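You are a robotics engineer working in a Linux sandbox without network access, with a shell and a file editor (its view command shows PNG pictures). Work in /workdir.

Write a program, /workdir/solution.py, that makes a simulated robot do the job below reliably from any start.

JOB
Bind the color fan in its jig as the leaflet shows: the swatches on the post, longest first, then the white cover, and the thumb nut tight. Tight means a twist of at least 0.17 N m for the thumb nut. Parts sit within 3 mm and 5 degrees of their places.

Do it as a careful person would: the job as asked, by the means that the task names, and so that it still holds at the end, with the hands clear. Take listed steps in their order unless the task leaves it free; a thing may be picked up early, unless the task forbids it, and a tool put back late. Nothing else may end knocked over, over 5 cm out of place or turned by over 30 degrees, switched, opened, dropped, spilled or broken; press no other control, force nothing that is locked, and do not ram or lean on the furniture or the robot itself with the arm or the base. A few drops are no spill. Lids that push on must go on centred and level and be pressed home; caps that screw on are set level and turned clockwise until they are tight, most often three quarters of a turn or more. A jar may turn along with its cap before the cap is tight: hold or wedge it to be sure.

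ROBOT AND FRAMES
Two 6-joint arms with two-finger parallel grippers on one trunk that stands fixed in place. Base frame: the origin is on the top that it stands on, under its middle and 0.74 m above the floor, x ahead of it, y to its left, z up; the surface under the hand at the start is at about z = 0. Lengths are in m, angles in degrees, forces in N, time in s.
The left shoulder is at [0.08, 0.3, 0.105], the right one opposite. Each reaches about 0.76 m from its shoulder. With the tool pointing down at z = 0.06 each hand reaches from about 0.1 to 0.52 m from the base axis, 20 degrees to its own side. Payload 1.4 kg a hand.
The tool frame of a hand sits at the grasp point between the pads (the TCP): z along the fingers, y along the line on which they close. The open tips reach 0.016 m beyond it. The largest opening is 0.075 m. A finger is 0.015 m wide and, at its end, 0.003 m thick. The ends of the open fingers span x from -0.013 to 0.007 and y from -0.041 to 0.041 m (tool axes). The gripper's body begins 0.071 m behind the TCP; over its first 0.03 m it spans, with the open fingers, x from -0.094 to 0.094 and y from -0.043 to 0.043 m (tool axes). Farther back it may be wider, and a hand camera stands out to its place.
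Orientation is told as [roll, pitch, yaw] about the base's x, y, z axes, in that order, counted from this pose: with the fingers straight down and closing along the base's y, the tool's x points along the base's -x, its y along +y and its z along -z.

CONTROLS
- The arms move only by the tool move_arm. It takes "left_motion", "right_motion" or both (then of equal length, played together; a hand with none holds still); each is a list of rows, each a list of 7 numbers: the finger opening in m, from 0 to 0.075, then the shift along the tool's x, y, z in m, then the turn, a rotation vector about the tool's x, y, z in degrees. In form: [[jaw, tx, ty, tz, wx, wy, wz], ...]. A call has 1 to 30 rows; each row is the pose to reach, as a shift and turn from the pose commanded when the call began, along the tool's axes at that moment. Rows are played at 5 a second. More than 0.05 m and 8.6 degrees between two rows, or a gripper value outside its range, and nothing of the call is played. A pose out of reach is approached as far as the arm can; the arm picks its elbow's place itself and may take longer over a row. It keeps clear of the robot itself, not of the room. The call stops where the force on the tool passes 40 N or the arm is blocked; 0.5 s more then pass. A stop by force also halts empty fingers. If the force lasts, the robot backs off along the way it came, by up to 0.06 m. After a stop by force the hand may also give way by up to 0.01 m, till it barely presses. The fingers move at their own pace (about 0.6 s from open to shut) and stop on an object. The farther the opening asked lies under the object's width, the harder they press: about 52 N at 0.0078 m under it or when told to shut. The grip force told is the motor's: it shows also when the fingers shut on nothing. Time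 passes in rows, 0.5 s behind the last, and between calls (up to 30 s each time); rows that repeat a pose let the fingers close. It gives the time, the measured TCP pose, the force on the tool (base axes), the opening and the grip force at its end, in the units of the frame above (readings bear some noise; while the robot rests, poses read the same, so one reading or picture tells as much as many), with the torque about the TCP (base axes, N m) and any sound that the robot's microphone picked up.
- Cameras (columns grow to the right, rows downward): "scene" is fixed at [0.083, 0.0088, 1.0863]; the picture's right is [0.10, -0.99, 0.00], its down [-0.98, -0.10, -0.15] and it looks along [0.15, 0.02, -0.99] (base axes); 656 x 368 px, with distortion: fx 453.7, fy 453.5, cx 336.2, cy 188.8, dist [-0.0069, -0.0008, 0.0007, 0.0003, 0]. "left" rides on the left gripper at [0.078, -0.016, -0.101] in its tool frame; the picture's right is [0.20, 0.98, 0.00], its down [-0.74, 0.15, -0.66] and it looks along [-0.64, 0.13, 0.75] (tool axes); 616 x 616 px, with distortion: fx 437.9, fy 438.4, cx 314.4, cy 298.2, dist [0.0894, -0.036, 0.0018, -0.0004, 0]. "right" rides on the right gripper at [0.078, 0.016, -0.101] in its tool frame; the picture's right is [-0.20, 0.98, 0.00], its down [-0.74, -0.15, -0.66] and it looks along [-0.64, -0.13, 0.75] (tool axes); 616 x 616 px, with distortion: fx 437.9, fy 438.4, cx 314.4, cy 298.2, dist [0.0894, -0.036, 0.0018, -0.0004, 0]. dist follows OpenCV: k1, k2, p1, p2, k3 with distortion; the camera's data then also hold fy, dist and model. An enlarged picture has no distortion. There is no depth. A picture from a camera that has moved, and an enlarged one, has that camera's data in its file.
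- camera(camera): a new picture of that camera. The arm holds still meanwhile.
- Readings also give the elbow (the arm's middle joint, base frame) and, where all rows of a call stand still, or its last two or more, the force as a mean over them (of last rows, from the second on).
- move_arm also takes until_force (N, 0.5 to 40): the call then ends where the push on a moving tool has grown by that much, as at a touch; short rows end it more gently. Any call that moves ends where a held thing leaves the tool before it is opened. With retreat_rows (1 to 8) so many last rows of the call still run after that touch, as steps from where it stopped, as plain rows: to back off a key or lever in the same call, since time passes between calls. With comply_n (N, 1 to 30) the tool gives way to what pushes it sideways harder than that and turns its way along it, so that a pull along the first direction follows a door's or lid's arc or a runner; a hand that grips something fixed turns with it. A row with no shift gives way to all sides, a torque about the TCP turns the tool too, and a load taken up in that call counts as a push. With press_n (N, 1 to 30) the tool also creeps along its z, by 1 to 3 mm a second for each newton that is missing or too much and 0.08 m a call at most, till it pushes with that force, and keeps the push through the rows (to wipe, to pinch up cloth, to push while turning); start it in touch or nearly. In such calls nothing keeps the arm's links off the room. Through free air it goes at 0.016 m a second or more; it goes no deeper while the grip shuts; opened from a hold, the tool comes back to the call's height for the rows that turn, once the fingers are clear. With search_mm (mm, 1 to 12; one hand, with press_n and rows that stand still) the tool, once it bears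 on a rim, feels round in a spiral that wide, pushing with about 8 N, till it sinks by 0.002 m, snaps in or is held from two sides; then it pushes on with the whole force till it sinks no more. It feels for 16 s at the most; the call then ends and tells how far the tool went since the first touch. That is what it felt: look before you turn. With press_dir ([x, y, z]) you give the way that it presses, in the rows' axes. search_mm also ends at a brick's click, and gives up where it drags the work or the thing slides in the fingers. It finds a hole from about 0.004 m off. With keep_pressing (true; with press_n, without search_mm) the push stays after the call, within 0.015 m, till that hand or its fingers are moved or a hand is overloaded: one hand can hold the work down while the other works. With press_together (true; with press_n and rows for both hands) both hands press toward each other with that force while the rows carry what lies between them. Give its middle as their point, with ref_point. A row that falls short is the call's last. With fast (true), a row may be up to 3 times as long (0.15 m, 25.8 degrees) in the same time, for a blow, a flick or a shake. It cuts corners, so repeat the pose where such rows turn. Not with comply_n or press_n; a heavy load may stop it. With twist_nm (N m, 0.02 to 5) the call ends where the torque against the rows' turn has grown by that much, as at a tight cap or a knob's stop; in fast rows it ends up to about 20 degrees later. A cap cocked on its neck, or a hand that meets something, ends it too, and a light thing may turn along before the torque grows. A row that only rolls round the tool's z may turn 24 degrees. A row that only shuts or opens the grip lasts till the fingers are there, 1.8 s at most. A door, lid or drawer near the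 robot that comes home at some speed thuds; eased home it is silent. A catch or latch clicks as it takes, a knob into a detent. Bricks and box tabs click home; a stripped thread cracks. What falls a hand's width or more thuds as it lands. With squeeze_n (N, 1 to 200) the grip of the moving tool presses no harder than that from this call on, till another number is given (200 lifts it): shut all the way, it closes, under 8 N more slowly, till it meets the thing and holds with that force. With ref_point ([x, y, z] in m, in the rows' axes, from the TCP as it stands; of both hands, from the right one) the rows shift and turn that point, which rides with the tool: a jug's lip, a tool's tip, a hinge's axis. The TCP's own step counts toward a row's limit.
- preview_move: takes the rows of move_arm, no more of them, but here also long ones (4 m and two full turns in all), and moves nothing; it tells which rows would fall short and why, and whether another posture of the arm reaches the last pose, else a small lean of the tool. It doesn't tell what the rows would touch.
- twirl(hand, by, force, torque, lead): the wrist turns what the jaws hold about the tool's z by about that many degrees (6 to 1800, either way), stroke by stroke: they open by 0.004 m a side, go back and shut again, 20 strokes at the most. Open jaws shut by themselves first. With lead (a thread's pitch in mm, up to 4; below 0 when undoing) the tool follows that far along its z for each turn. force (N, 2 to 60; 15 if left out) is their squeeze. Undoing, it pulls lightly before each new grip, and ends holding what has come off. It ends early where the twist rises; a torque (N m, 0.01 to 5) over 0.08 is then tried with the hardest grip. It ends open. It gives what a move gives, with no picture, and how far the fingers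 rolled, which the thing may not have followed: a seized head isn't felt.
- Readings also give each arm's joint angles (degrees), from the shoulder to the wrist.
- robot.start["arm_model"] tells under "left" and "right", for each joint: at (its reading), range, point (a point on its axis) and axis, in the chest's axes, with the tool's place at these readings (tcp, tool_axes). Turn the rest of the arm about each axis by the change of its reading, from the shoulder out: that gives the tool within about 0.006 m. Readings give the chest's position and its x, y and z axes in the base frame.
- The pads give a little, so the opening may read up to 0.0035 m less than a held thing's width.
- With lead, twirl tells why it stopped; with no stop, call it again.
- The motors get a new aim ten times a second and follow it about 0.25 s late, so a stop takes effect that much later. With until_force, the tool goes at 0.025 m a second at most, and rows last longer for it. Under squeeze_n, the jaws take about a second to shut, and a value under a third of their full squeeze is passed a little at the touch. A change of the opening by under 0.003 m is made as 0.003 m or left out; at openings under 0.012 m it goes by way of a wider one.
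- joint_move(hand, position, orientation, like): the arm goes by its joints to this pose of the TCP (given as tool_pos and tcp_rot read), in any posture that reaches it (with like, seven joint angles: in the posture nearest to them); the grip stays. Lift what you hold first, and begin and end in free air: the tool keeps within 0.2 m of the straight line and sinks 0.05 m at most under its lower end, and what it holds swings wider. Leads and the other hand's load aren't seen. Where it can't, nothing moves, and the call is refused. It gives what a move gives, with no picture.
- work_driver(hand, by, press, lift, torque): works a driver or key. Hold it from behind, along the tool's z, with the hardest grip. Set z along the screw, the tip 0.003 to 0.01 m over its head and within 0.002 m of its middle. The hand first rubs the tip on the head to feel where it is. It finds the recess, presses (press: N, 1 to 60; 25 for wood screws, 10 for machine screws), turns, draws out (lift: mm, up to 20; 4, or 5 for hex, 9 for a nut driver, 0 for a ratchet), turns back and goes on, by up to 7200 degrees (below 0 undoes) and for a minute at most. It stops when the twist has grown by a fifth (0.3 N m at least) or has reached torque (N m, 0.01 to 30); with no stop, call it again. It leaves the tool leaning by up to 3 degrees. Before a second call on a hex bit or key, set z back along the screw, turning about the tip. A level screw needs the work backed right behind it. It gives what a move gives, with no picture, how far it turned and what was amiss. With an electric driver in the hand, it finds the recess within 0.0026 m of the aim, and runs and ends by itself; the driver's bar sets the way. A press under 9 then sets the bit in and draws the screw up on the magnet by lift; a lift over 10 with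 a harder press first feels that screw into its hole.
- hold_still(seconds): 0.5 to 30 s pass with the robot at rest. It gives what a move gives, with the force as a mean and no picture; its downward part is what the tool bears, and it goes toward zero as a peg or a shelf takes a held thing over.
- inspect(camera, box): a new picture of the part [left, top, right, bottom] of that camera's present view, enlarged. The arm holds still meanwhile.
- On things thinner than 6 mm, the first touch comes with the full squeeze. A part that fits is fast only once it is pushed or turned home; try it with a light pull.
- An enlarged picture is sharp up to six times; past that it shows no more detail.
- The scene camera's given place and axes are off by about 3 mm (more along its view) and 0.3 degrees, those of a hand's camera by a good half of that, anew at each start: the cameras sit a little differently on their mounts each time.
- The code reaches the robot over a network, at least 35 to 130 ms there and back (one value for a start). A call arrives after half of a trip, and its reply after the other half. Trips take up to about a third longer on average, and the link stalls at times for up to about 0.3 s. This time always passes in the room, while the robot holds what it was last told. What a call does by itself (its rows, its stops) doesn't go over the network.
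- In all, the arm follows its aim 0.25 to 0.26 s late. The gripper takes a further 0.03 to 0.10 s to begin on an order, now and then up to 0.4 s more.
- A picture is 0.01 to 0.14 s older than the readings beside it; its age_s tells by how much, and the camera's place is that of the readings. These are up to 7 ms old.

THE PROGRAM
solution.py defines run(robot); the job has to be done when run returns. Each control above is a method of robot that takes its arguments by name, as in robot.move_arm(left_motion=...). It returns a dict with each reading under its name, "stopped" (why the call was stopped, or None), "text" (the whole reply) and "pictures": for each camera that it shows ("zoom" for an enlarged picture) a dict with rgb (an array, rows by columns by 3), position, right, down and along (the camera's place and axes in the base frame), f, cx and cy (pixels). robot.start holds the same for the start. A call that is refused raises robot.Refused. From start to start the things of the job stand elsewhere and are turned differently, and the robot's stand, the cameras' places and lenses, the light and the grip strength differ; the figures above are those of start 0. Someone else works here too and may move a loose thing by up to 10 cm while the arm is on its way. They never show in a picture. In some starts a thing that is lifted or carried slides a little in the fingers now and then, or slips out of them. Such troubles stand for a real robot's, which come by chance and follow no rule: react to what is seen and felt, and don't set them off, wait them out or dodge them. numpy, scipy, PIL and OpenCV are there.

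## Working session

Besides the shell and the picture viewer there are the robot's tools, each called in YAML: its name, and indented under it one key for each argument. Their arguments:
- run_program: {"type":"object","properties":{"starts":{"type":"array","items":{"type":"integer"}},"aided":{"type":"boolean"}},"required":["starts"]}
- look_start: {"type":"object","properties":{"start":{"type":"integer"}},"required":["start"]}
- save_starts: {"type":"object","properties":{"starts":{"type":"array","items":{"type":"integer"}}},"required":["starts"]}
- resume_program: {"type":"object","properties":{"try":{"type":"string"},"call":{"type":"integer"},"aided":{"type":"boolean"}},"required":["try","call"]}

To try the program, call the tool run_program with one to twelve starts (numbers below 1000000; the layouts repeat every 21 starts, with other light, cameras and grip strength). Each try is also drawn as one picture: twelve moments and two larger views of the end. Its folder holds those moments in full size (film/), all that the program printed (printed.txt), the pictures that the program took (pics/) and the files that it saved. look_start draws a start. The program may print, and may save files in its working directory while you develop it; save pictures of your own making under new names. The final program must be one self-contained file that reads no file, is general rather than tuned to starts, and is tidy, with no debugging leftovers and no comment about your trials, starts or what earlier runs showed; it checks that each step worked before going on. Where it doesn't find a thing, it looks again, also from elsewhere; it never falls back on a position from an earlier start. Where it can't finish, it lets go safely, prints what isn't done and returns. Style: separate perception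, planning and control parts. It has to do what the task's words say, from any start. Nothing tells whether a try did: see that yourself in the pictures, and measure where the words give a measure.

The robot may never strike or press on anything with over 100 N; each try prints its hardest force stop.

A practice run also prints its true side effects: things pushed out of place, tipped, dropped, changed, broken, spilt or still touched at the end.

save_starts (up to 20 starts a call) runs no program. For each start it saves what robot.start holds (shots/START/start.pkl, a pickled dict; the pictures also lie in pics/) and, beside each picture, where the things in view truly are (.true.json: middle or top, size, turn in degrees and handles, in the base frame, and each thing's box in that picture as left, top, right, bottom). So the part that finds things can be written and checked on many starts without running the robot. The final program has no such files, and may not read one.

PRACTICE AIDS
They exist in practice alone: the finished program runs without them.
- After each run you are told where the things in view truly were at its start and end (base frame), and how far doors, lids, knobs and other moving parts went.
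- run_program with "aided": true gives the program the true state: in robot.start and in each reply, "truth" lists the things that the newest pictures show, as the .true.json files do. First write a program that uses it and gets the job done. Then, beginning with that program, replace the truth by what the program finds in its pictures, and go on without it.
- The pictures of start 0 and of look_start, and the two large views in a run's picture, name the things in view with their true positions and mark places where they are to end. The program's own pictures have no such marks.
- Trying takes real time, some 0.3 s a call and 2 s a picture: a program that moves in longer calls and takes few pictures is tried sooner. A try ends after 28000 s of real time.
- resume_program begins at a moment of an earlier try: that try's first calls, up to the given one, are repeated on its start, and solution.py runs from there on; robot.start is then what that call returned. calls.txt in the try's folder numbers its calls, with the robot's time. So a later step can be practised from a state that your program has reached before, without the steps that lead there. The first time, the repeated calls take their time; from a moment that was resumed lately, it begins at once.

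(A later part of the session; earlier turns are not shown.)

```bash
cd /workdir; sed -n 250,296p dev/p3_outline.py; cat dev/p1b_shapes.py dev/p2_fit.py
```

```text
            for layer, (x0, x1, y0, y1), weight in patches:
                inside = ramp(np.minimum(u - x0, x1 - u), 0, self.pitch) \
                    * ramp(np.minimum(v - y0, y1 - v), 0, self.pitch)
                kernels[id(layer)] = kernels[id(layer)] + weight * inside * self.pitch ** 2
            score = sum(cv2.matchTemplate(layers[k], kernels[k].astype(np.float32), cv2.TM_CCORR)
                        for k in layers)
            row, column = np.unravel_index(score.argmax(), score.shape)
            if score[row, column] > best[0]:
                place = self.corner + self.pitch * np.array([left + column, top + row])
                best = (float(score[row, column]), flat((*place, 0), yaw))
        return best

    def blobs(self, layer, area, margin):
        """Windows round the largest patches of a layer, each with the direction of its length."""
        solid = cv2.morphologyEx((layer > 0.5).astype(np.uint8), cv2.MORPH_OPEN, np.ones((3, 3)))
        _, labels, stats, _ = cv2.connectedComponentsWithStats(solid)
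        margin = int(margin / self.pitch)
        for label in 1 + np.argsort(-stats[1:, 4])[:6]:
            left, top, width, height, count = stats[label]
            if count * self.pitch ** 2 > area:
                yield (max(top - margin, 0), max(left - margin, 0),
                       min(top + height + margin, len(layer)), min(left + width + margin, len(layer)))


def best_of(matches, least):
    score, pose = max(matches, key=lambda match: match[0], default=(-np.inf, None))
    return (score, pose) if score > least else (0.0, None)


def match_anywhere(view, patches, window):
    """Match a pattern that looks the same from both ends, first roughly and then finely."""
    yaw = yaw_of(view.match(patches, np.arange(0, 180, 9), window)[1])
    return view.match(patches, yaw + np.arange(-6, 7, 1.0), window)


def find_part(view, part):
    """A score and the level pose of a part whose top lies about in the view's plane."""
    layer = view.layer(part.colour)
    fits = (2 * layer - 1) * view.seen
    x, y = part.length / 2, part.width / 2
    area = part.length * part.width
    if part is NUT:
        gap, band = 0.018, 0.026
        alone = [(layer, (-band, band, -band, band), -0.5 / (band ** 2 - gap ** 2)),
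                 (layer, (-gap, gap, -gap, gap), 0.5 / (band ** 2 - gap ** 2))]
        cores = [(fits, (-0.0095, 0.0095, -half, half), 0.25 / 0.0095 / half) for half in (0.0095, 0.006)]
        matches = [view.match([core] + alone, range(0, 180, 30), window)  # lying flat, or on its rim
# --------------------------------------------------------------------------------------
# Geometry: the shapes of the things and of the hand
# --------------------------------------------------------------------------------------

# A part is a rounded prism. Its frame sits on its underside, on the axis of its hole, with x
# toward its label; `back` is the way from the hole to the nearer end, `seat` its place's height.
# The nut's wheel stands on a narrower collar, which is `foot` high.
Part = namedtuple("Part", "name colour length back width height corner seat foot", defaults=[0.0])
SWATCHES = [Part(name, name.split()[0], length, 0.017, 0.034, 0.004, 0.006, 0.014 + 0.004 * i)
            for i, (name, length) in enumerate([
                ("red swatch", 0.170), ("orange swatch", 0.156), ("yellow swatch", 0.142),
                ("green swatch", 0.128), ("blue swatch", 0.114), ("white cover", 0.100)])]
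COVER = SWATCHES[-1]
NUT = Part("thumb nut", "brass", 0.0248, 0.0124, 0.0248, 0.015, 0.0124, 0.038, 0.0039)
PARTS = SWATCHES + [NUT]
HOLE_RADIUS, COLLAR_BORE = 0.0033, 0.0042
Drum = namedtuple("Drum", "radius low high")
COLLAR, WHEEL = Drum(0.0092, 0.0, NUT.foot), Drum(NUT.corner, NUT.foot, NUT.height)

# The jig's frame sits on the table under the post, with x toward the labels.
PLATE_X, PLATE_Y, PLATE_TOP, PLATE_BEVEL = (-0.040, 0.190), 0.045, 0.010, 0.0012
POCKET_X, POCKET_Y, POCKET_TOP = (-0.01755, 0.1676), 0.01755, 0.0134
SCREWS = [np.array([x, y, 0.0107]) for x in (-0.030, 0.180) for y in (-0.035, 0.035)]
PINS = [np.array([0.072, y, 0.0]) for y in (-0.0215, 0.0215)]
PIN_RADIUS, PIN_TOP, PIN_TOP_RADIUS = 0.004, 0.043, 0.00205
END_FOR_END = flat((sum(PLATE_X), 0, 0), 180)
POST_RADIUS, POST_TOP = 0.003, 0.046
POST_STEP = 0.036   # here the shank ends and the thinner thread begins

# The rails of a drying rest cross under a swatch, this far to either side of its middle.
RAIL_OFFSET, RAIL_WIDTH, RAIL_TOP = 0.030, 0.010, 0.012

# The leaflet's frame sits at the middle of its foot, with x toward its back.
LEAFLET_WIDTH, LEAFLET_TOP, LEAFLET_DEPTH = 0.42, (0.138, 0.265), 0.195

# Cross-sections of a finger in the tool's frame: z, the two ends in x, the thickness.
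FINGER = np.array([(0.016, -0.0055, 0.0055, 0.003), (-0.010, -0.027, 0.007, 0.007),
                   (-0.035, -0.050, 0.009, 0.017), (-0.050, -0.075, 0.010, 0.026),
                   (-0.062, -0.085, 0.010, 0.028)])
TIP = FINGER[0, 0]
WIDE_OPEN = 0.075


def rim_of(part, pitch=0.002):
    """Points round a part's underside, and the outward directions there."""
    x0, x1 = part.corner - part.back, part.length - part.back - part.corner
    y = part.width / 2 - part.corner
    centres = np.array([(x1, y, 0), (x0, y, 0), (x0, -y, 0), (x1, -y, 0)])
    count = max(2, int(np.pi / 2 * part.corner / pitch * 1.5))
    arcs = np.roll(circle(1.0, 8 * count), -1, 0)[::2].reshape(4, count, 3)
    points, outward = [], []
    for start, end, arc, side in zip(centres, np.roll(centres, -1, 0), arcs, (Y, -X, -Y, X)):
        count = int(np.linalg.norm(end - start) / pitch + 0.5)
        line = start + (np.arange(count)[:, None] + 0.5) / max(count, 1) * (end - start)
        points += [start + part.corner * arc, line + part.corner * side]
        outward += [arc, np.tile(side, (count, 1))]
    return np.vstack(points), np.vstack(outward)


def entry_of(part):
    """The height under which a part is surely on the post; the nut soon stops on the thread."""
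    return POST_TOP - (0.0012 if part is NUT else 0.003)


def body_of(part):
    rim = rim_of(part, 0.006)[0]
    collar = [circle(COLLAR.radius, 12)] if part is NUT else []
    return np.vstack([rim + part.foot * Z, rim + part.height * Z, *collar])


def middle_of(part):
    """The middle of a swatch or of the nut's wheel, in the part's frame."""
    return np.array([part.length / 2 - part.back, 0, (part.foot + part.height) / 2])


def has_fallen(part, pose):
    """Whether this is the nut, lying on its side or upside down."""
    return part is NUT and lean_of(pose) > 30


def grounded(part, pose):
    """A pose, moved up or down until the part touches the table."""
    return shift(z=-carry(pose, body_of(part))[:, 2].min()) @ pose


def at_rest(part, pose):
    """How a part comes to lie on the table from this pose; the nut also rests on its rim or upside down."""
    lean = lean_of(pose)
    settling = turn(unit(np.cross(Z, pose[:3, 2])), (90 * round(lean / 90) if part is NUT else 0) - lean)
    middle = shift(*carry(pose, middle_of(part)))
    return grounded(part, middle @ settling @ inverse(middle) @ pose)


def leaflet_body():
    section = [(0, 0), LEAFLET_TOP, (LEAFLET_DEPTH, 0)]
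    return np.array([(x, side * LEAFLET_WIDTH / 2, z) for x, z in section for side in (-1, 1)])


def gripper_bodies(gap):
    """Convex bodies, in the tool's frame, that cover the fingers and their slide."""
    bodies = [box_corners((-0.090, 0.008), np.linspace(-0.045, 0.045, 5), (-0.066, -0.080))]
    for side in (-1, 1):
        rings = [box_corners((x0, x1), side * (gap / 2 + np.array([0, thick])), (z,))
                 for z, x0, x1, thick in FINGER]
        bodies += [np.vstack(pair) for pair in zip(rings, rings[1:])]
    return bodies


# --------------------------------------------------------------------------------------
# Perception: pictures and the fitting of outlines
# --------------------------------------------------------------------------------------

class Picture:
    """A picture with its camera; `hidden` marks the pixels that the robot itself covers."""

    def __init__(self, data):
        self.rgb = np.ascontiguousarray(data["rgb"], np.float32)
        axes = np.array([data["right"], data["down"], data["along"]]).T
        self.pose = frame(Rotation.from_matrix(axes).as_matrix(), data["position"])
        self.focal = np.array([data["f"], data.get("fy", data["f"])])
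        self.centre = np.array([data["cx"], data["cy"]])
        self.dist = data.get("dist")
        self.hidden = np.zeros(self.rgb.shape[:2], np.uint8)

    def pixels(self, points):
        """Where points, given in the camera's frame, appear."""
        xy = points[..., :2] / np.maximum(points[..., 2:], 1e-3)
        if self.dist is not None:
            k1, k2, p1, p2, k3 = self.dist
            x, y = xy[..., 0], xy[..., 1]
            r2 = np.minimum(x * x + y * y, 1.5)
            gain = 1 + r2 * (k1 + r2 * (k2 + r2 * k3))
            xy = np.stack([x * gain + 2 * p1 * x * y + p2 * (r2 + 2 * x * x),
                           y * gain + p1 * (r2 + 2 * y * y) + 2 * p2 * x * y], -1)
        return np.clip(xy * self.focal + self.centre, -2e4, 2e4)

    def colours(self, pixels):
        grid = pixels.reshape(len(pixels), -1, 2).astype(np.float32)
        found = cv2.remap(self.rgb, grid, None, cv2.INTER_LINEAR, borderMode=cv2.BORDER_REPLICATE)
        return found.reshape(pixels.shape[:-1] + (3,))

    def shows(self, pixels, hidden=None):
        hidden = self.hidden if hidden is None else hidden
        u, v = np.moveaxis(np.rint(pixels).astype(int), -1, 0)
        height, width = hidden.shape
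        inside = (u >= 1) & (v >= 1) & (u < width - 1) & (v < height - 1)
        return inside & (hidden[np.clip(v, 0, height - 1), np.clip(u, 0, width - 1)] == 0)

    def table_colour(self):
        """The middle one of the picture's greyish colours."""
        colours = self.rgb[::4, ::4][self.hidden[::4, ::4] == 0]
        high, low = colours.max(1), colours.min(1)
        grey = colours[(high > 50) & (low > 0.66 * high)]
        return np.median(grey, 0) if len(grey) > 100 else np.full(3, 128.0)

    def hide(self, bodies, margin):
        """Mark convex bodies, given in the map's frame, as hidden."""
        self.hidden = self.covered_by([carry(inverse(self.pose), b) for b in bodies], margin)

    def covered_by(self, bodies, margin=0.0):
        """`hidden` with convex bodies added, each given by points in the camera's frame."""
        mask = self.hidden.copy()
        for body in bodies:
            body = body[body[:, 2] > 0.01]
            if len(body) < 3:
                continue
            hull = cv2.convexHull(np.rint(self.pixels(body)).astype(np.int32))
            cv2.fillConvexPoly(mask, hull, 1)
            width = int(2 * margin * self.focal[0] / body[:, 2].mean())
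            if width:
                cv2.polylines(mask, [hull], True, 1, min(width, 200))
        return mask


# Points on edges, with the edge's direction and the way from the inside to the outside.
# `measure` turns colours into a number that falls by about one across such an edge.
Edges = namedtuple("Edges", "name points along outward measure")
Fit = namedtuple("Fit", "pose covariance found expected")


def ring_edges(name, centre, radius, measure, inward=False, count=16):
    outward = circle(1.0, count)
    return Edges(name, centre + radius * outward, np.cross(Z, outward),
                 -outward if inward else outward, measure)


def line_edges(name, start, end, outward, measure, pitch=0.002):
    start, end = np.array(start, float), np.array(end, float)
    count = max(2, int(np.linalg.norm(end - start) / pitch + 0.3))
    points = start + (np.arange(count)[:, None] + 0.5) / count * (end - start)
    return Edges(name, points, np.tile(unit(end - start), (count, 1)),
                 np.tile(outward, (count, 1)), measure)


def some_edges(edges, keep):
    return edges._replace(points=edges.points[keep], along=edges.along[keep],
                          outward=edges.outward[keep])


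def trace_edges(picture, pose, edges, reach, hidden):
    """Search across each edge point, `reach` metres to either side, for the edge in the picture.

    Returns the points in view, the edge's pixels, its normals and which were found.
    """
    points = carry(pose, edges.points)
    pixels = picture.pixels(points)
    along = unit(picture.pixels(carry(pose, edges.points + 1e-4 * edges.along)) - pixels)
    normal = along[:, ::-1] * [1, -1]
    outward = picture.pixels(carry(pose, edges.points + 1e-4 * edges.outward)) - pixels
    normal *= np.where(np.sum(normal * outward, 1) < 0, -1, 1)[:, None]
    seen = (points[:, 2] > 0.02) & picture.shows(pixels + 4 * normal, hidden) \
        & picture.shows(pixels - 4 * normal, hidden)
    if not seen.any():
        return None
    pixels, along, normal = pixels[seen], along[seen], normal[seen]
    width = np.clip(reach * picture.focal[0] / points[seen, 2], 1.5, 60)[:, None]
    steps = np.arange(-np.ceil(width.max()) - 4, np.ceil(width.max()) + 4.1, 0.5)
    across = pixels[:, None] + steps[:, None] * normal[:, None]
    colours = np.mean([picture.colours(across + k * along[:, None]) for k in (-1.5, 0, 1.5)], 0)
    offsets = np.arange(-3, 3.1, 0.5)
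    kernel = -offsets * np.exp(-0.5 * (offsets / 1.2) ** 2)
    kernel /= kernel[kernel > 0].sum()
    fall = cv2.filter2D(edges.measure(colours).astype(np.float32), -1, kernel[None],
                        borderType=cv2.BORDER_REPLICATE)
    peak = np.zeros(fall.shape, bool)
    peak[:, 1:-1] = (fall[:, 1:-1] >= fall[:, :-2]) & (fall[:, 1:-1] > fall[:, 2:])
    usable = peak & (np.abs(steps) <= width) & picture.shows(across, hidden)
    rating = np.where(usable, fall * np.exp(-0.5 * (steps / width) ** 2), 0)
    best = np.clip(rating.argmax(1), 1, len(steps) - 2)
    rows = np.arange(len(best))
    before, top, after = (fall[rows, best + k] for k in (-1, 0, 1))
    fine = 0.25 * (before - after) / np.minimum(before - 2 * top + after, -1e-6)
    where = steps[best] + np.clip(fine, -0.5, 0.5)
    found = (rating[rows, best] > 0) & (top > 0.15)
    return edges.points[seen], pixels + where[:, None] * normal, normal, found


def fit_outline(picture, outline, prior, covariance, reaches, bodies=(), hidden=None, start=None):
    """The pose of a thing in the camera's frame that lays its edges on those in the picture.

    `outline(eye, reach)` gives the edges as seen from the point `eye` of the thing's frame;
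    `bodies` are convex bodies in that frame which hide some of them.
    """
    pose = prior if start is None else start
    belief = np.linalg.inv(covariance)
    result = Fit(pose, covariance, {}, {})
    for reach in reaches:
        mask = picture.covered_by([carry(pose, body) for body in bodies], 0.0007)
        if hidden is not None:
            mask |= hidden
        traced = [(edges.name, trace_edges(picture, pose, edges, reach, mask))
                  for edges in outline(inverse(pose)[:3, 3], reach) if len(edges.points)]
        traced = [(name, trace) for name, trace in traced if trace is not None]
        if not traced:
            break
        names = np.concatenate([[name] * len(trace[0]) for name, trace in traced])
        points, pixels, normal, found = (np.concatenate(c) for c in zip(*[t for _, t in traced]))
        per_metre = picture.focal[0] / carry(pose, points)[:, 2]

        def misses(guess):
            return np.sum((picture.pixels(carry(guess, points)) - pixels) * normal, 1)

        for share in (1.0, 0.6, 0.4, 0.3, 0.25):
            miss = misses(pose)
            slopes = np.array([misses(pose @ from_step(s * 1e-5)) - miss
                               for s in np.eye(6)]).T / 1e-5
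            scale = np.maximum(share * reach * per_metre, 0.7)
            weight = found / (1 + (miss / scale) ** 2) ** 2 / np.maximum(0.5 * scale, 1.0) ** 2
            knowledge = belief + slopes.T @ (slopes * weight[:, None])
            pull = belief @ to_step(inverse(prior) @ pose) + slopes.T @ (weight * miss)
            pose = pose @ from_step(-np.linalg.solve(knowledge, pull))
        good = found & (np.abs(misses(pose)) < np.maximum(0.0004 * per_metre, 1.0))
        kinds = sorted(set(names))
        result = Fit(pose, np.linalg.inv(knowledge),
                     {kind: int(good[names == kind].sum()) for kind in kinds},
                     {kind: int((names == kind).sum()) for kind in kinds})
    return result


def agreement(fit, *kinds):
    """The share of the expected edge points that were found where the fit puts them."""
    kinds = kinds or fit.expected
    return sum(fit.found.get(k, 0) for k in kinds) / max(1, sum(fit.expected.get(k, 0) for k in kinds))
```

```bash
cd /workdir; cat dev/p7_job.py
```

```text
# --------------------------------------------------------------------------------------
# Control: the job
# --------------------------------------------------------------------------------------

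ATTEMPTS = 18
DABS = 0.0016 * np.array([(0, 0), (0, 0), (1, 0), (-1, 0), (0, 1), (0, -1), (0, 0), (1.8, 0), (-1.8, 0), (0, 0)])
OFF_POST = 0.0017   # a nut on the post lies farther off its place only when the fan is out of its pocket
MOST_TURN = 3600    # the nut needs about six turns
SNUG = 0.12         # N m; at this twist the nut has come to bear
TIGHT = 0.24        # N m; the job asks for 0.17


def part_way(seen, wanted, gain):
    """A pose at the wanted height that makes good only a share of the other differences."""
    pose = blend(seen, wanted, gain)
    pose[2, 3] = wanted[2, 3]
    return pose


class Job:
    def __init__(self, robot):
        self.robot = robot
        readings = {name: value for name, value in robot.start.items() if name != "pictures"}
        self.hands = {side: Hand(robot, side, readings) for side in ("left", "right")}
        self.world = Map()
        self.planner = Planner(self.world, {side: hand.arm for side, hand in self.hands.items()})

    # Getting about

    def travel(self, hand, goal):
        for _ in range(3):
            route = self.planner.route(hand.side, hand.angles, goal, hand.spheres(), hand.part)
            if route is None:
                raise Trouble(f"there is no clear way for the {hand.side} arm")
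            hand.swing(route)
            if hand.is_at(goal):
                return
        raise Trouble(f"the {hand.side} arm does not get where it is sent")

    def park(self, hand):
        if not hand.is_at(PARKED):
            self.travel(hand, PARKED)

    def park_both(self):
        for hand in self.hands.values():
            self.park(hand)

    def take_turn(self, side):
        """Give one hand the table."""
        for other in self.hands.values():
            if other.side != side:
                self.park(other)
        return self.hands[side]

    def rise(self, hand):
        """Straight up out of the things, then on to the height of the ways."""
        height = carry(hand.pose, TIP * Z)[2]
        if height < POST_TOP:
            hand.glide(shift(z=0.015) @ hand.pose, 0.004)
        if height < HOVER - 0.008:
            hand.swing([self.planner.hover(hand.side, hand.pose)], 0.01)

    # Finding things

    def scene_pictures(self):
        """The scene camera's view of the table in enlarged pieces, then as a whole."""
        whole = Picture(self.robot.camera(camera="scene")["pictures"]["scene"])
        pictures = [Picture(self.robot.inspect(camera="scene", box=region)["pictures"]["zoom"])
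                    for region in tiles_of(whole)] + [whole]
        for picture in pictures:
            picture.hide([body for hand in self.hands.values() for body in hand.arm.bodies(hand.angles)], 0.008)
        return pictures

    def search(self, found, earlier=()):
        """Look from above, then with each hand's camera, until `found()`."""
        self.park_both()
        self.world.read_overview(self.scene_pictures() + list(earlier))
        for side, posture in itertools.product(self.hands, SEARCH_POSTURES):
            if found():
                break
            hand = self.take_turn(side)
            route = self.planner.route(side, hand.angles, posture, hand.spheres())
            if route and self.planner.is_roomy(side, posture, hand.spheres()):
                hand.swing(route)
                self.world.read_picture(hand.look())
        return found()

    def find_jig(self):
        """The first look round: with the arms where they stand, and with them out of the way."""
        self.search(lambda: self.world.jig is not None, self.scene_pictures())

    def calibrate(self, hand):
        """Learn from a look at the jig how the arm differs from its readings."""
        world = self.world
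        hand.arm.forget()
        hand.calibrate_mount()
        for height in HOVER + np.array([0.02, 0.06, 0.0]):
            self.travel(hand, self.planner.jig_view(hand.side, height))
            picture = hand.look()
            fits = [measure_jig(picture, jig, spread(0.02, 5, 5), world.stack, ROUGH)
                    for jig in (world.jig, world.jig @ END_FOR_END)]
            pins = [agreement(fit, "pin") if fit else 0.0 for fit in fits]
            if pins[1] > max(pins[0] + 0.3, 0.7) and not world.stack:
                world.jig = world.jig @ END_FOR_END
                break
            if fits[0] and agreement(fits[0], "end", "pin") > 0.7:
                hand.learn(fits[0], world.jig)
                hand.calibrated = True
                return
        raise Trouble("the jig does not lie as it was seen")

    # Picking up and putting down

    def sight(self, hand, part, grasp):
        """Go over a part and find it anew. Tells whether it lies about where it was expected."""
        expected = self.world.loose[part]
        if abs(hand.jaw - opening_for(part)) > 0.001:
            hand.set_jaw(opening_for(part))
        self.travel(hand, self.planner.part_view(hand.side, expected @ grasp))
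        picture = hand.look()
        fit = self.world.locate(picture, part)
        self.world.read_picture(picture)
        if fit is None:
            if self.world.loose[part] is expected:
                del self.world.loose[part]
            raise Trouble(f"the {part.name} is not where it was seen")
        if part is NUT:  # which side is up shows best in an enlargement
            fit = measure_nut(hand.look(region_round(picture, carry(fit.pose, middle_of(NUT)), 150)), fit.pose)
        seen = inverse(hand.pose) @ fit.pose
        if self.world.note_part(part, fit.pose):
            doubt = spread((0.02, 0.02, 0.0005), 3 if part is NUT else 0.3, 20)
            hand.learn(fit, self.world.loose[part], in_axes_of(fit.pose, doubt))
        spin = yaw_of(inverse(fit.pose) @ expected) if part is NUT else 0
        self.world.note_part(part, hand.pose @ seen @ turn(Z, spin))
        way, angle = gap_between(expected, self.world.loose[part])
        return way < 0.015 and angle < 6

    def get_over(self, hand, part, plan):
        """Bring the open hand over a part, going after it if it has moved. Gives its pose as this hand sees it."""
        cost = self.planner.cost_of_taking(part, plan)
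        on_post = self.world.is_on_post(part, self.world.loose[part])
        for _ in range(3):
            is_there = self.sight(hand, part, plan.grasp.pose)
            pose = self.world.loose[part]
            if self.planner.cost_of_taking(part, plan) > cost + 2 or self.world.is_on_post(part, pose) != on_post:
                break
            if is_there:
                return pose
        raise Trouble(f"the {part.name} has to be taken in another way")

    def follow(self, hand, part, pose):
        """Measure again a part that the hand is coming down on."""
        fit = track_part(hand.look(), part, pose, spread(0.003, 1, 1.5), (0.005, *FINE))
        if fit is None:
            raise Trouble(f"the {part.name} is not where it was a moment ago")
        return fit.pose

    def approach(self, hand, part, pose, grasp):
        """Come down until the open fingers are just over their place on a part. Gives the part's pose."""
        hand.glide(shift(z=0.022) @ pose @ grasp)
        pose = self.follow(hand, part, pose)
        hand.nudge(part_way(hand.pose, shift(z=0.008) @ pose @ grasp, 0.8))
        return pose

    def grip(self, hand, part, pose, grasp):
        """From close by, bring the fingers to their place on a part and shut them."""
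        def is_within(across, upward):
            miss = (hand.pose - pose @ grasp)[:3, 3]
            return (np.abs(miss) < (across, across, upward)).all()

        for _ in range(5):
            pose = self.follow(hand, part, pose)
            if is_within(0.002, 0.0015 if part is NUT else 0.001):
                break
            hand.nudge(part_way(hand.pose, pose @ grasp, 0.8))
        if not is_within(0.004, 0.003):
            raise Trouble(f"the hand does not get to the {part.name}")
        if abs(depth_of(part, grasp)) < 0.001 and pose[2, 3] < RAIL_TOP / 2:
            hand.nudge(shift(z=-0.0015) @ hand.pose)
        held = inverse(hand.pose) @ pose
        hand.set_jaw(0)
        if not hand.holds(part):
            raise Trouble(f"the fingers missed the {part.name}")
        hand.part, hand.held = part, shift(y=-held[1, 3]) @ held

    def check_hold(self, hand, picture, anew=False):
        """See whether the part has slid in the fingers; if so, measure in an enlargement how it lies."""
        part, before = hand.part, hand.pose @ hand.held
        fit = track_part(picture, part, before, spread(0.002, 2, 1.5))
        if fit is None or not hand.holds(part):
            raise Trouble(f"the {part.name} is not seen in the fingers")
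        if anew or has_moved(picture, before, fit.pose):
            middle = (carry(fit.pose, part.height * Z) + carry(hand.pose, TIP * Z)) / 2
            closer = hand.look(region_round(picture, middle, 210))
            doubt = fit.covariance + spread(0.001, 0.3, 0.3)
            fit = measure_part(closer, part, fit.pose, doubt, (0.0008, 0.0005, 0.0003))
            hand.held = inverse(hand.pose) @ fit.pose

    def set_down(self, hand, spot):
        part = hand.part
        goal = spot @ letting_go(part, inverse(hand.held))
        self.travel(hand, self.planner.hover(hand.side, goal))
        hand.glide(shift(z=0.015) @ goal)
        hand.glide(shift(z=-0.003) @ goal, 0.003)
        hand.glide(hand.pose)
        self.world.loose[part] = at_rest(part, spot)
        hand.set_jaw(opening_for(part))

    # Work at the post

    def view_jig(self, hand, jig):
        """The jig's pose as a hand that holds a part over it sees it."""
        picture = hand.look()
        self.check_hold(hand, picture)
        hidden = picture.covered_by([carry(inverse(hand.mount) @ hand.held, body_of(hand.part))], 0.001)
        for doubt, reaches in ((spread(0.0015, 0.7, 0.7), FINE), (spread(0.005, 2, 2), COARSE)):
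            fit = measure_jig(picture, jig, doubt, self.world.stack, reaches, hidden)
            if fit is not None:
                return fit.pose
        hand.calibrated = False
        raise Trouble("the jig is not seen under the hand")

    def thread_on(self, hand):
        """Bring the held part's hole over the post's tip and onto it. Gives the jig's pose as seen there."""
        part, jig = hand.part, self.world.jig
        tip = shift(z=POST_TOP)
        if part is NUT:  # the hand comes down turned for the first stroke
            tip = tip @ turn(Z, self.planner.nut_stroke(hand.side)[0] + yaw_of(NUT_GRASP @ hand.held))

        def toward(offset, gain):
            pose = part_way(hand.pose @ hand.held, jig @ shift(*offset) @ tip, gain)
            return pose @ inverse(hand.held)

        self.travel(hand, self.planner.hover(hand.side, jig @ tip @ inverse(hand.held)))
        for height, gain in ((0.011, 1.0), (0.004, 0.7), (-0.006, 0.6)):
            jig = self.view_jig(hand, jig)
            if not self.planner.suits_post(hand.side, part, hand.held):
                raise Trouble(f"the {part.name} lies badly in the fingers")
            hand.nudge(toward((0, 0, height), gain), 0.003 if height > 0 else 0.002)
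        for x, y in DABS:
            if hand.height_over(jig) < entry_of(part):
                return jig
            jig = self.view_jig(hand, jig)
            hand.dab(toward((x, y, -0.006), 0.75), 0.010)
        raise Trouble(f"the {part.name} does not go over the post")

    def lower(self, hand, jig):
        """Take a swatch down the post, past the step, and let go of it over its seat."""
        def toward(height):
            return part_way(hand.pose @ hand.held, jig @ shift(z=height), 0.6) @ inverse(hand.held)

        part = hand.part
        hand.nudge(toward(POST_STEP - 0.005), 0.002)
        for radius in (0.002, 0.003, 0.002, 0.003):
            if hand.height_over(jig) > POST_STEP - 0.0009:
                hand.dab(toward(POST_STEP - 0.005), 0.008)
            if hand.height_over(jig) > POST_STEP - 0.0009:
                hand.wriggle(toward(POST_STEP - 0.004), radius)
        release = part.seat + max(0.0, depth_of(part, inverse(hand.held)))
        if release + 0.002 < hand.height_over(jig) < POST_STEP - 0.0009:
            hand.nudge(toward(release))
        self.world.loose[part] = hand.pose @ hand.held
        hand.set_jaw(part.width + 0.012)

    def is_seated(self, hand, part, jig):
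        picture = hand.look()
        fit = measure_jig(picture, jig, spread(0.003, 1, 1), self.world.stack + [part], (0.005, *FINE))
        if fit is None:
            return False
        seat = fit.pose @ shift(z=part.seat)
        play = 0.003 if part is NUT else 0.0004
        fit = measure_part(picture, part, seat, spread((play, play, 0.003), 1.5, 2), (0.004, *FINE))
        x, y, z = carry(inverse(seat), fit.pose[:3, 3])
        across, upward = (OFF_POST, 0.0022) if part is NUT else (0.003, 0.004)
        return is_plain(picture, part, fit) and gap_between(seat, fit.pose)[1] < 3.5 \
            and np.hypot(x, y) < across and abs(z) < upward

    def bind(self, hand, jig):
        """Finish with a held part that has the post in its hole."""
        part = hand.part
        if part is NUT:
            self.tighten(hand, jig)
        else:
            self.lower(hand, jig)
        hand.glide(shift(z=ABOVE_POST - carry(hand.pose, TIP * Z)[2]) @ hand.pose)
        if not self.is_seated(hand, part, jig):
            raise Trouble(f"the {part.name} is not seen on its seat")
        self.world.add_to_stack(part)

    def settle_fan(self, hand, jig):
        """With the nut in hand, work the fan back into its pocket if it has ridden up. Gives the jig's pose."""
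        for radius in (0.004, 0.006, 0.005) * 3:
            jig = self.view_jig(hand, jig)
            nut = (hand.pose @ hand.held)[:3, 3]
            x, y, z = carry(inverse(jig), nut)
            if np.hypot(x, y) < OFF_POST and z < self.world.nut_height + 0.002:
                self.world.nut_height = min(self.world.nut_height, z)
                return jig
            place = shift(*(carry(jig, (x / 4, y / 4, z - 0.006)) - nut)) @ hand.pose
            hand.dab(place, 0.008)
            hand.wriggle(shift(z=-0.006) @ hand.pose, radius)
            hand.ease()
        raise Trouble("the fan does not lie in its pocket")

    def tighten(self, hand, jig):
        """Screw the nut down stroke by stroke until it bears on the cover, then pull it tight."""
        first, angle = self.planner.nut_stroke(hand.side)
        hand.ease()
        snug = False
        for _ in range(MOST_TURN // angle):
            jig = self.settle_fan(hand, jig)
            nut = self.world.loose[NUT] = flat((hand.pose @ hand.held)[:3, 3], yaw_of(jig) + first)
            if not snug or hand.height_over(jig) > NUT.seat + 0.002:
                snug = hand.screw(angle, SNUG)
            elif hand.strain(min(angle, 120), TIGHT + 0.08) > TIGHT:
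                return
            else:
                snug = False
            self.grip(hand, NUT, nut, NUT_GRASP)
        raise Trouble("the thumb nut does not get tight")

    # The order of things

    def try_part(self, part):
        """One go at bringing a part to its seat, or to a better place to take it from."""
        if part is NUT and self.world.nut_is_threaded:
            self.world.loose[NUT] = self.world.jig @ shift(z=self.world.nut_height)
        if part not in self.world.loose and not self.search(lambda: part in self.world.loose):
            raise Trouble(f"the {part.name} is not found")
        plan = self.planner.choose(part)
        if plan is None:
            del self.world.loose[part]
            raise Trouble(f"the {part.name} lies where no hand can take it")
        try:
            self.carry_out(plan, part)
        except Trouble:
            self.planner.failures.append((part, plan))
            raise

    def carry_out(self, plan, part):
        hand = self.take_turn(plan.side)
        if not hand.calibrated:
            self.calibrate(hand)
        grasp = plan.grasp.pose
        pose = self.get_over(hand, part, plan)
        if not self.world.is_on_post(part, pose):
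            self.grip(hand, part, self.approach(hand, part, pose, grasp), grasp)
            self.rise(hand)
            self.check_hold(hand, hand.look(), True)
            if plan.spot is None:
                self.bind(hand, self.thread_on(hand))
            else:
                self.set_down(hand, plan.spot)
        elif part is not NUT and self.is_seated(hand, part, self.world.jig):
            self.world.add_to_stack(part)
        else:  # it hangs on the post; lifting it could take the whole fan out of the jig
            self.grip(hand, part, self.approach(hand, part, pose, grasp), grasp)
            self.bind(hand, self.view_jig(hand, self.world.jig))
        self.rise(hand)

    def free_hands(self):
        """Put down what a trouble has left in a hand, and bring both hands up."""
        for hand in self.hands.values():
            part = hand.part
            if part is not None:
                pose = hand.pose @ hand.held
                on_post = self.world.is_on_post(part, pose)
                self.world.loose[part] = pose if on_post else at_rest(part, pose)
                if hand.holds(part) and not on_post:
                    self.rise(hand)
                    spot = self.planner.spot_for(hand.side, part, hand.held, pose)
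                    self.set_down(hand, grounded(part, pose) if spot is None else spot)
            if hand.jaw == 0:
                hand.set_jaw(opening_for(COVER))
            self.rise(hand)

    def persist(self, step, is_done, attempts=ATTEMPTS):
        """Repeat a step, each time from empty hands, until it has had its effect. Tells whether it has."""
        for _ in range(attempts):
            try:
                self.free_hands()
                step()
            except Trouble as trouble:
                print(f"Trouble: {trouble}.")
            if is_done():
                return True
        return False

    def work(self):
        """Bind the parts in their order, as far as that goes."""
        world = self.world
        if self.persist(self.find_jig, lambda: world.jig is not None, 2):
            for part in PARTS:
                if not self.persist(functools.partial(self.try_part, part), lambda: part in world.stack):
                    break

    def withdraw(self):
        self.persist(self.park_both, lambda: all(hand.jaw and hand.is_at(PARKED) for hand in self.hands.values()), 4)


def run(robot):
    job = Job(robot)
    try:
        job.work()
    finally:
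        job.withdraw()
    missing = [part.name for part in PARTS if part not in job.world.stack]
    print(f"Not done: {', '.join(missing)}." if missing else "The fan is bound and its nut is tight.")
```

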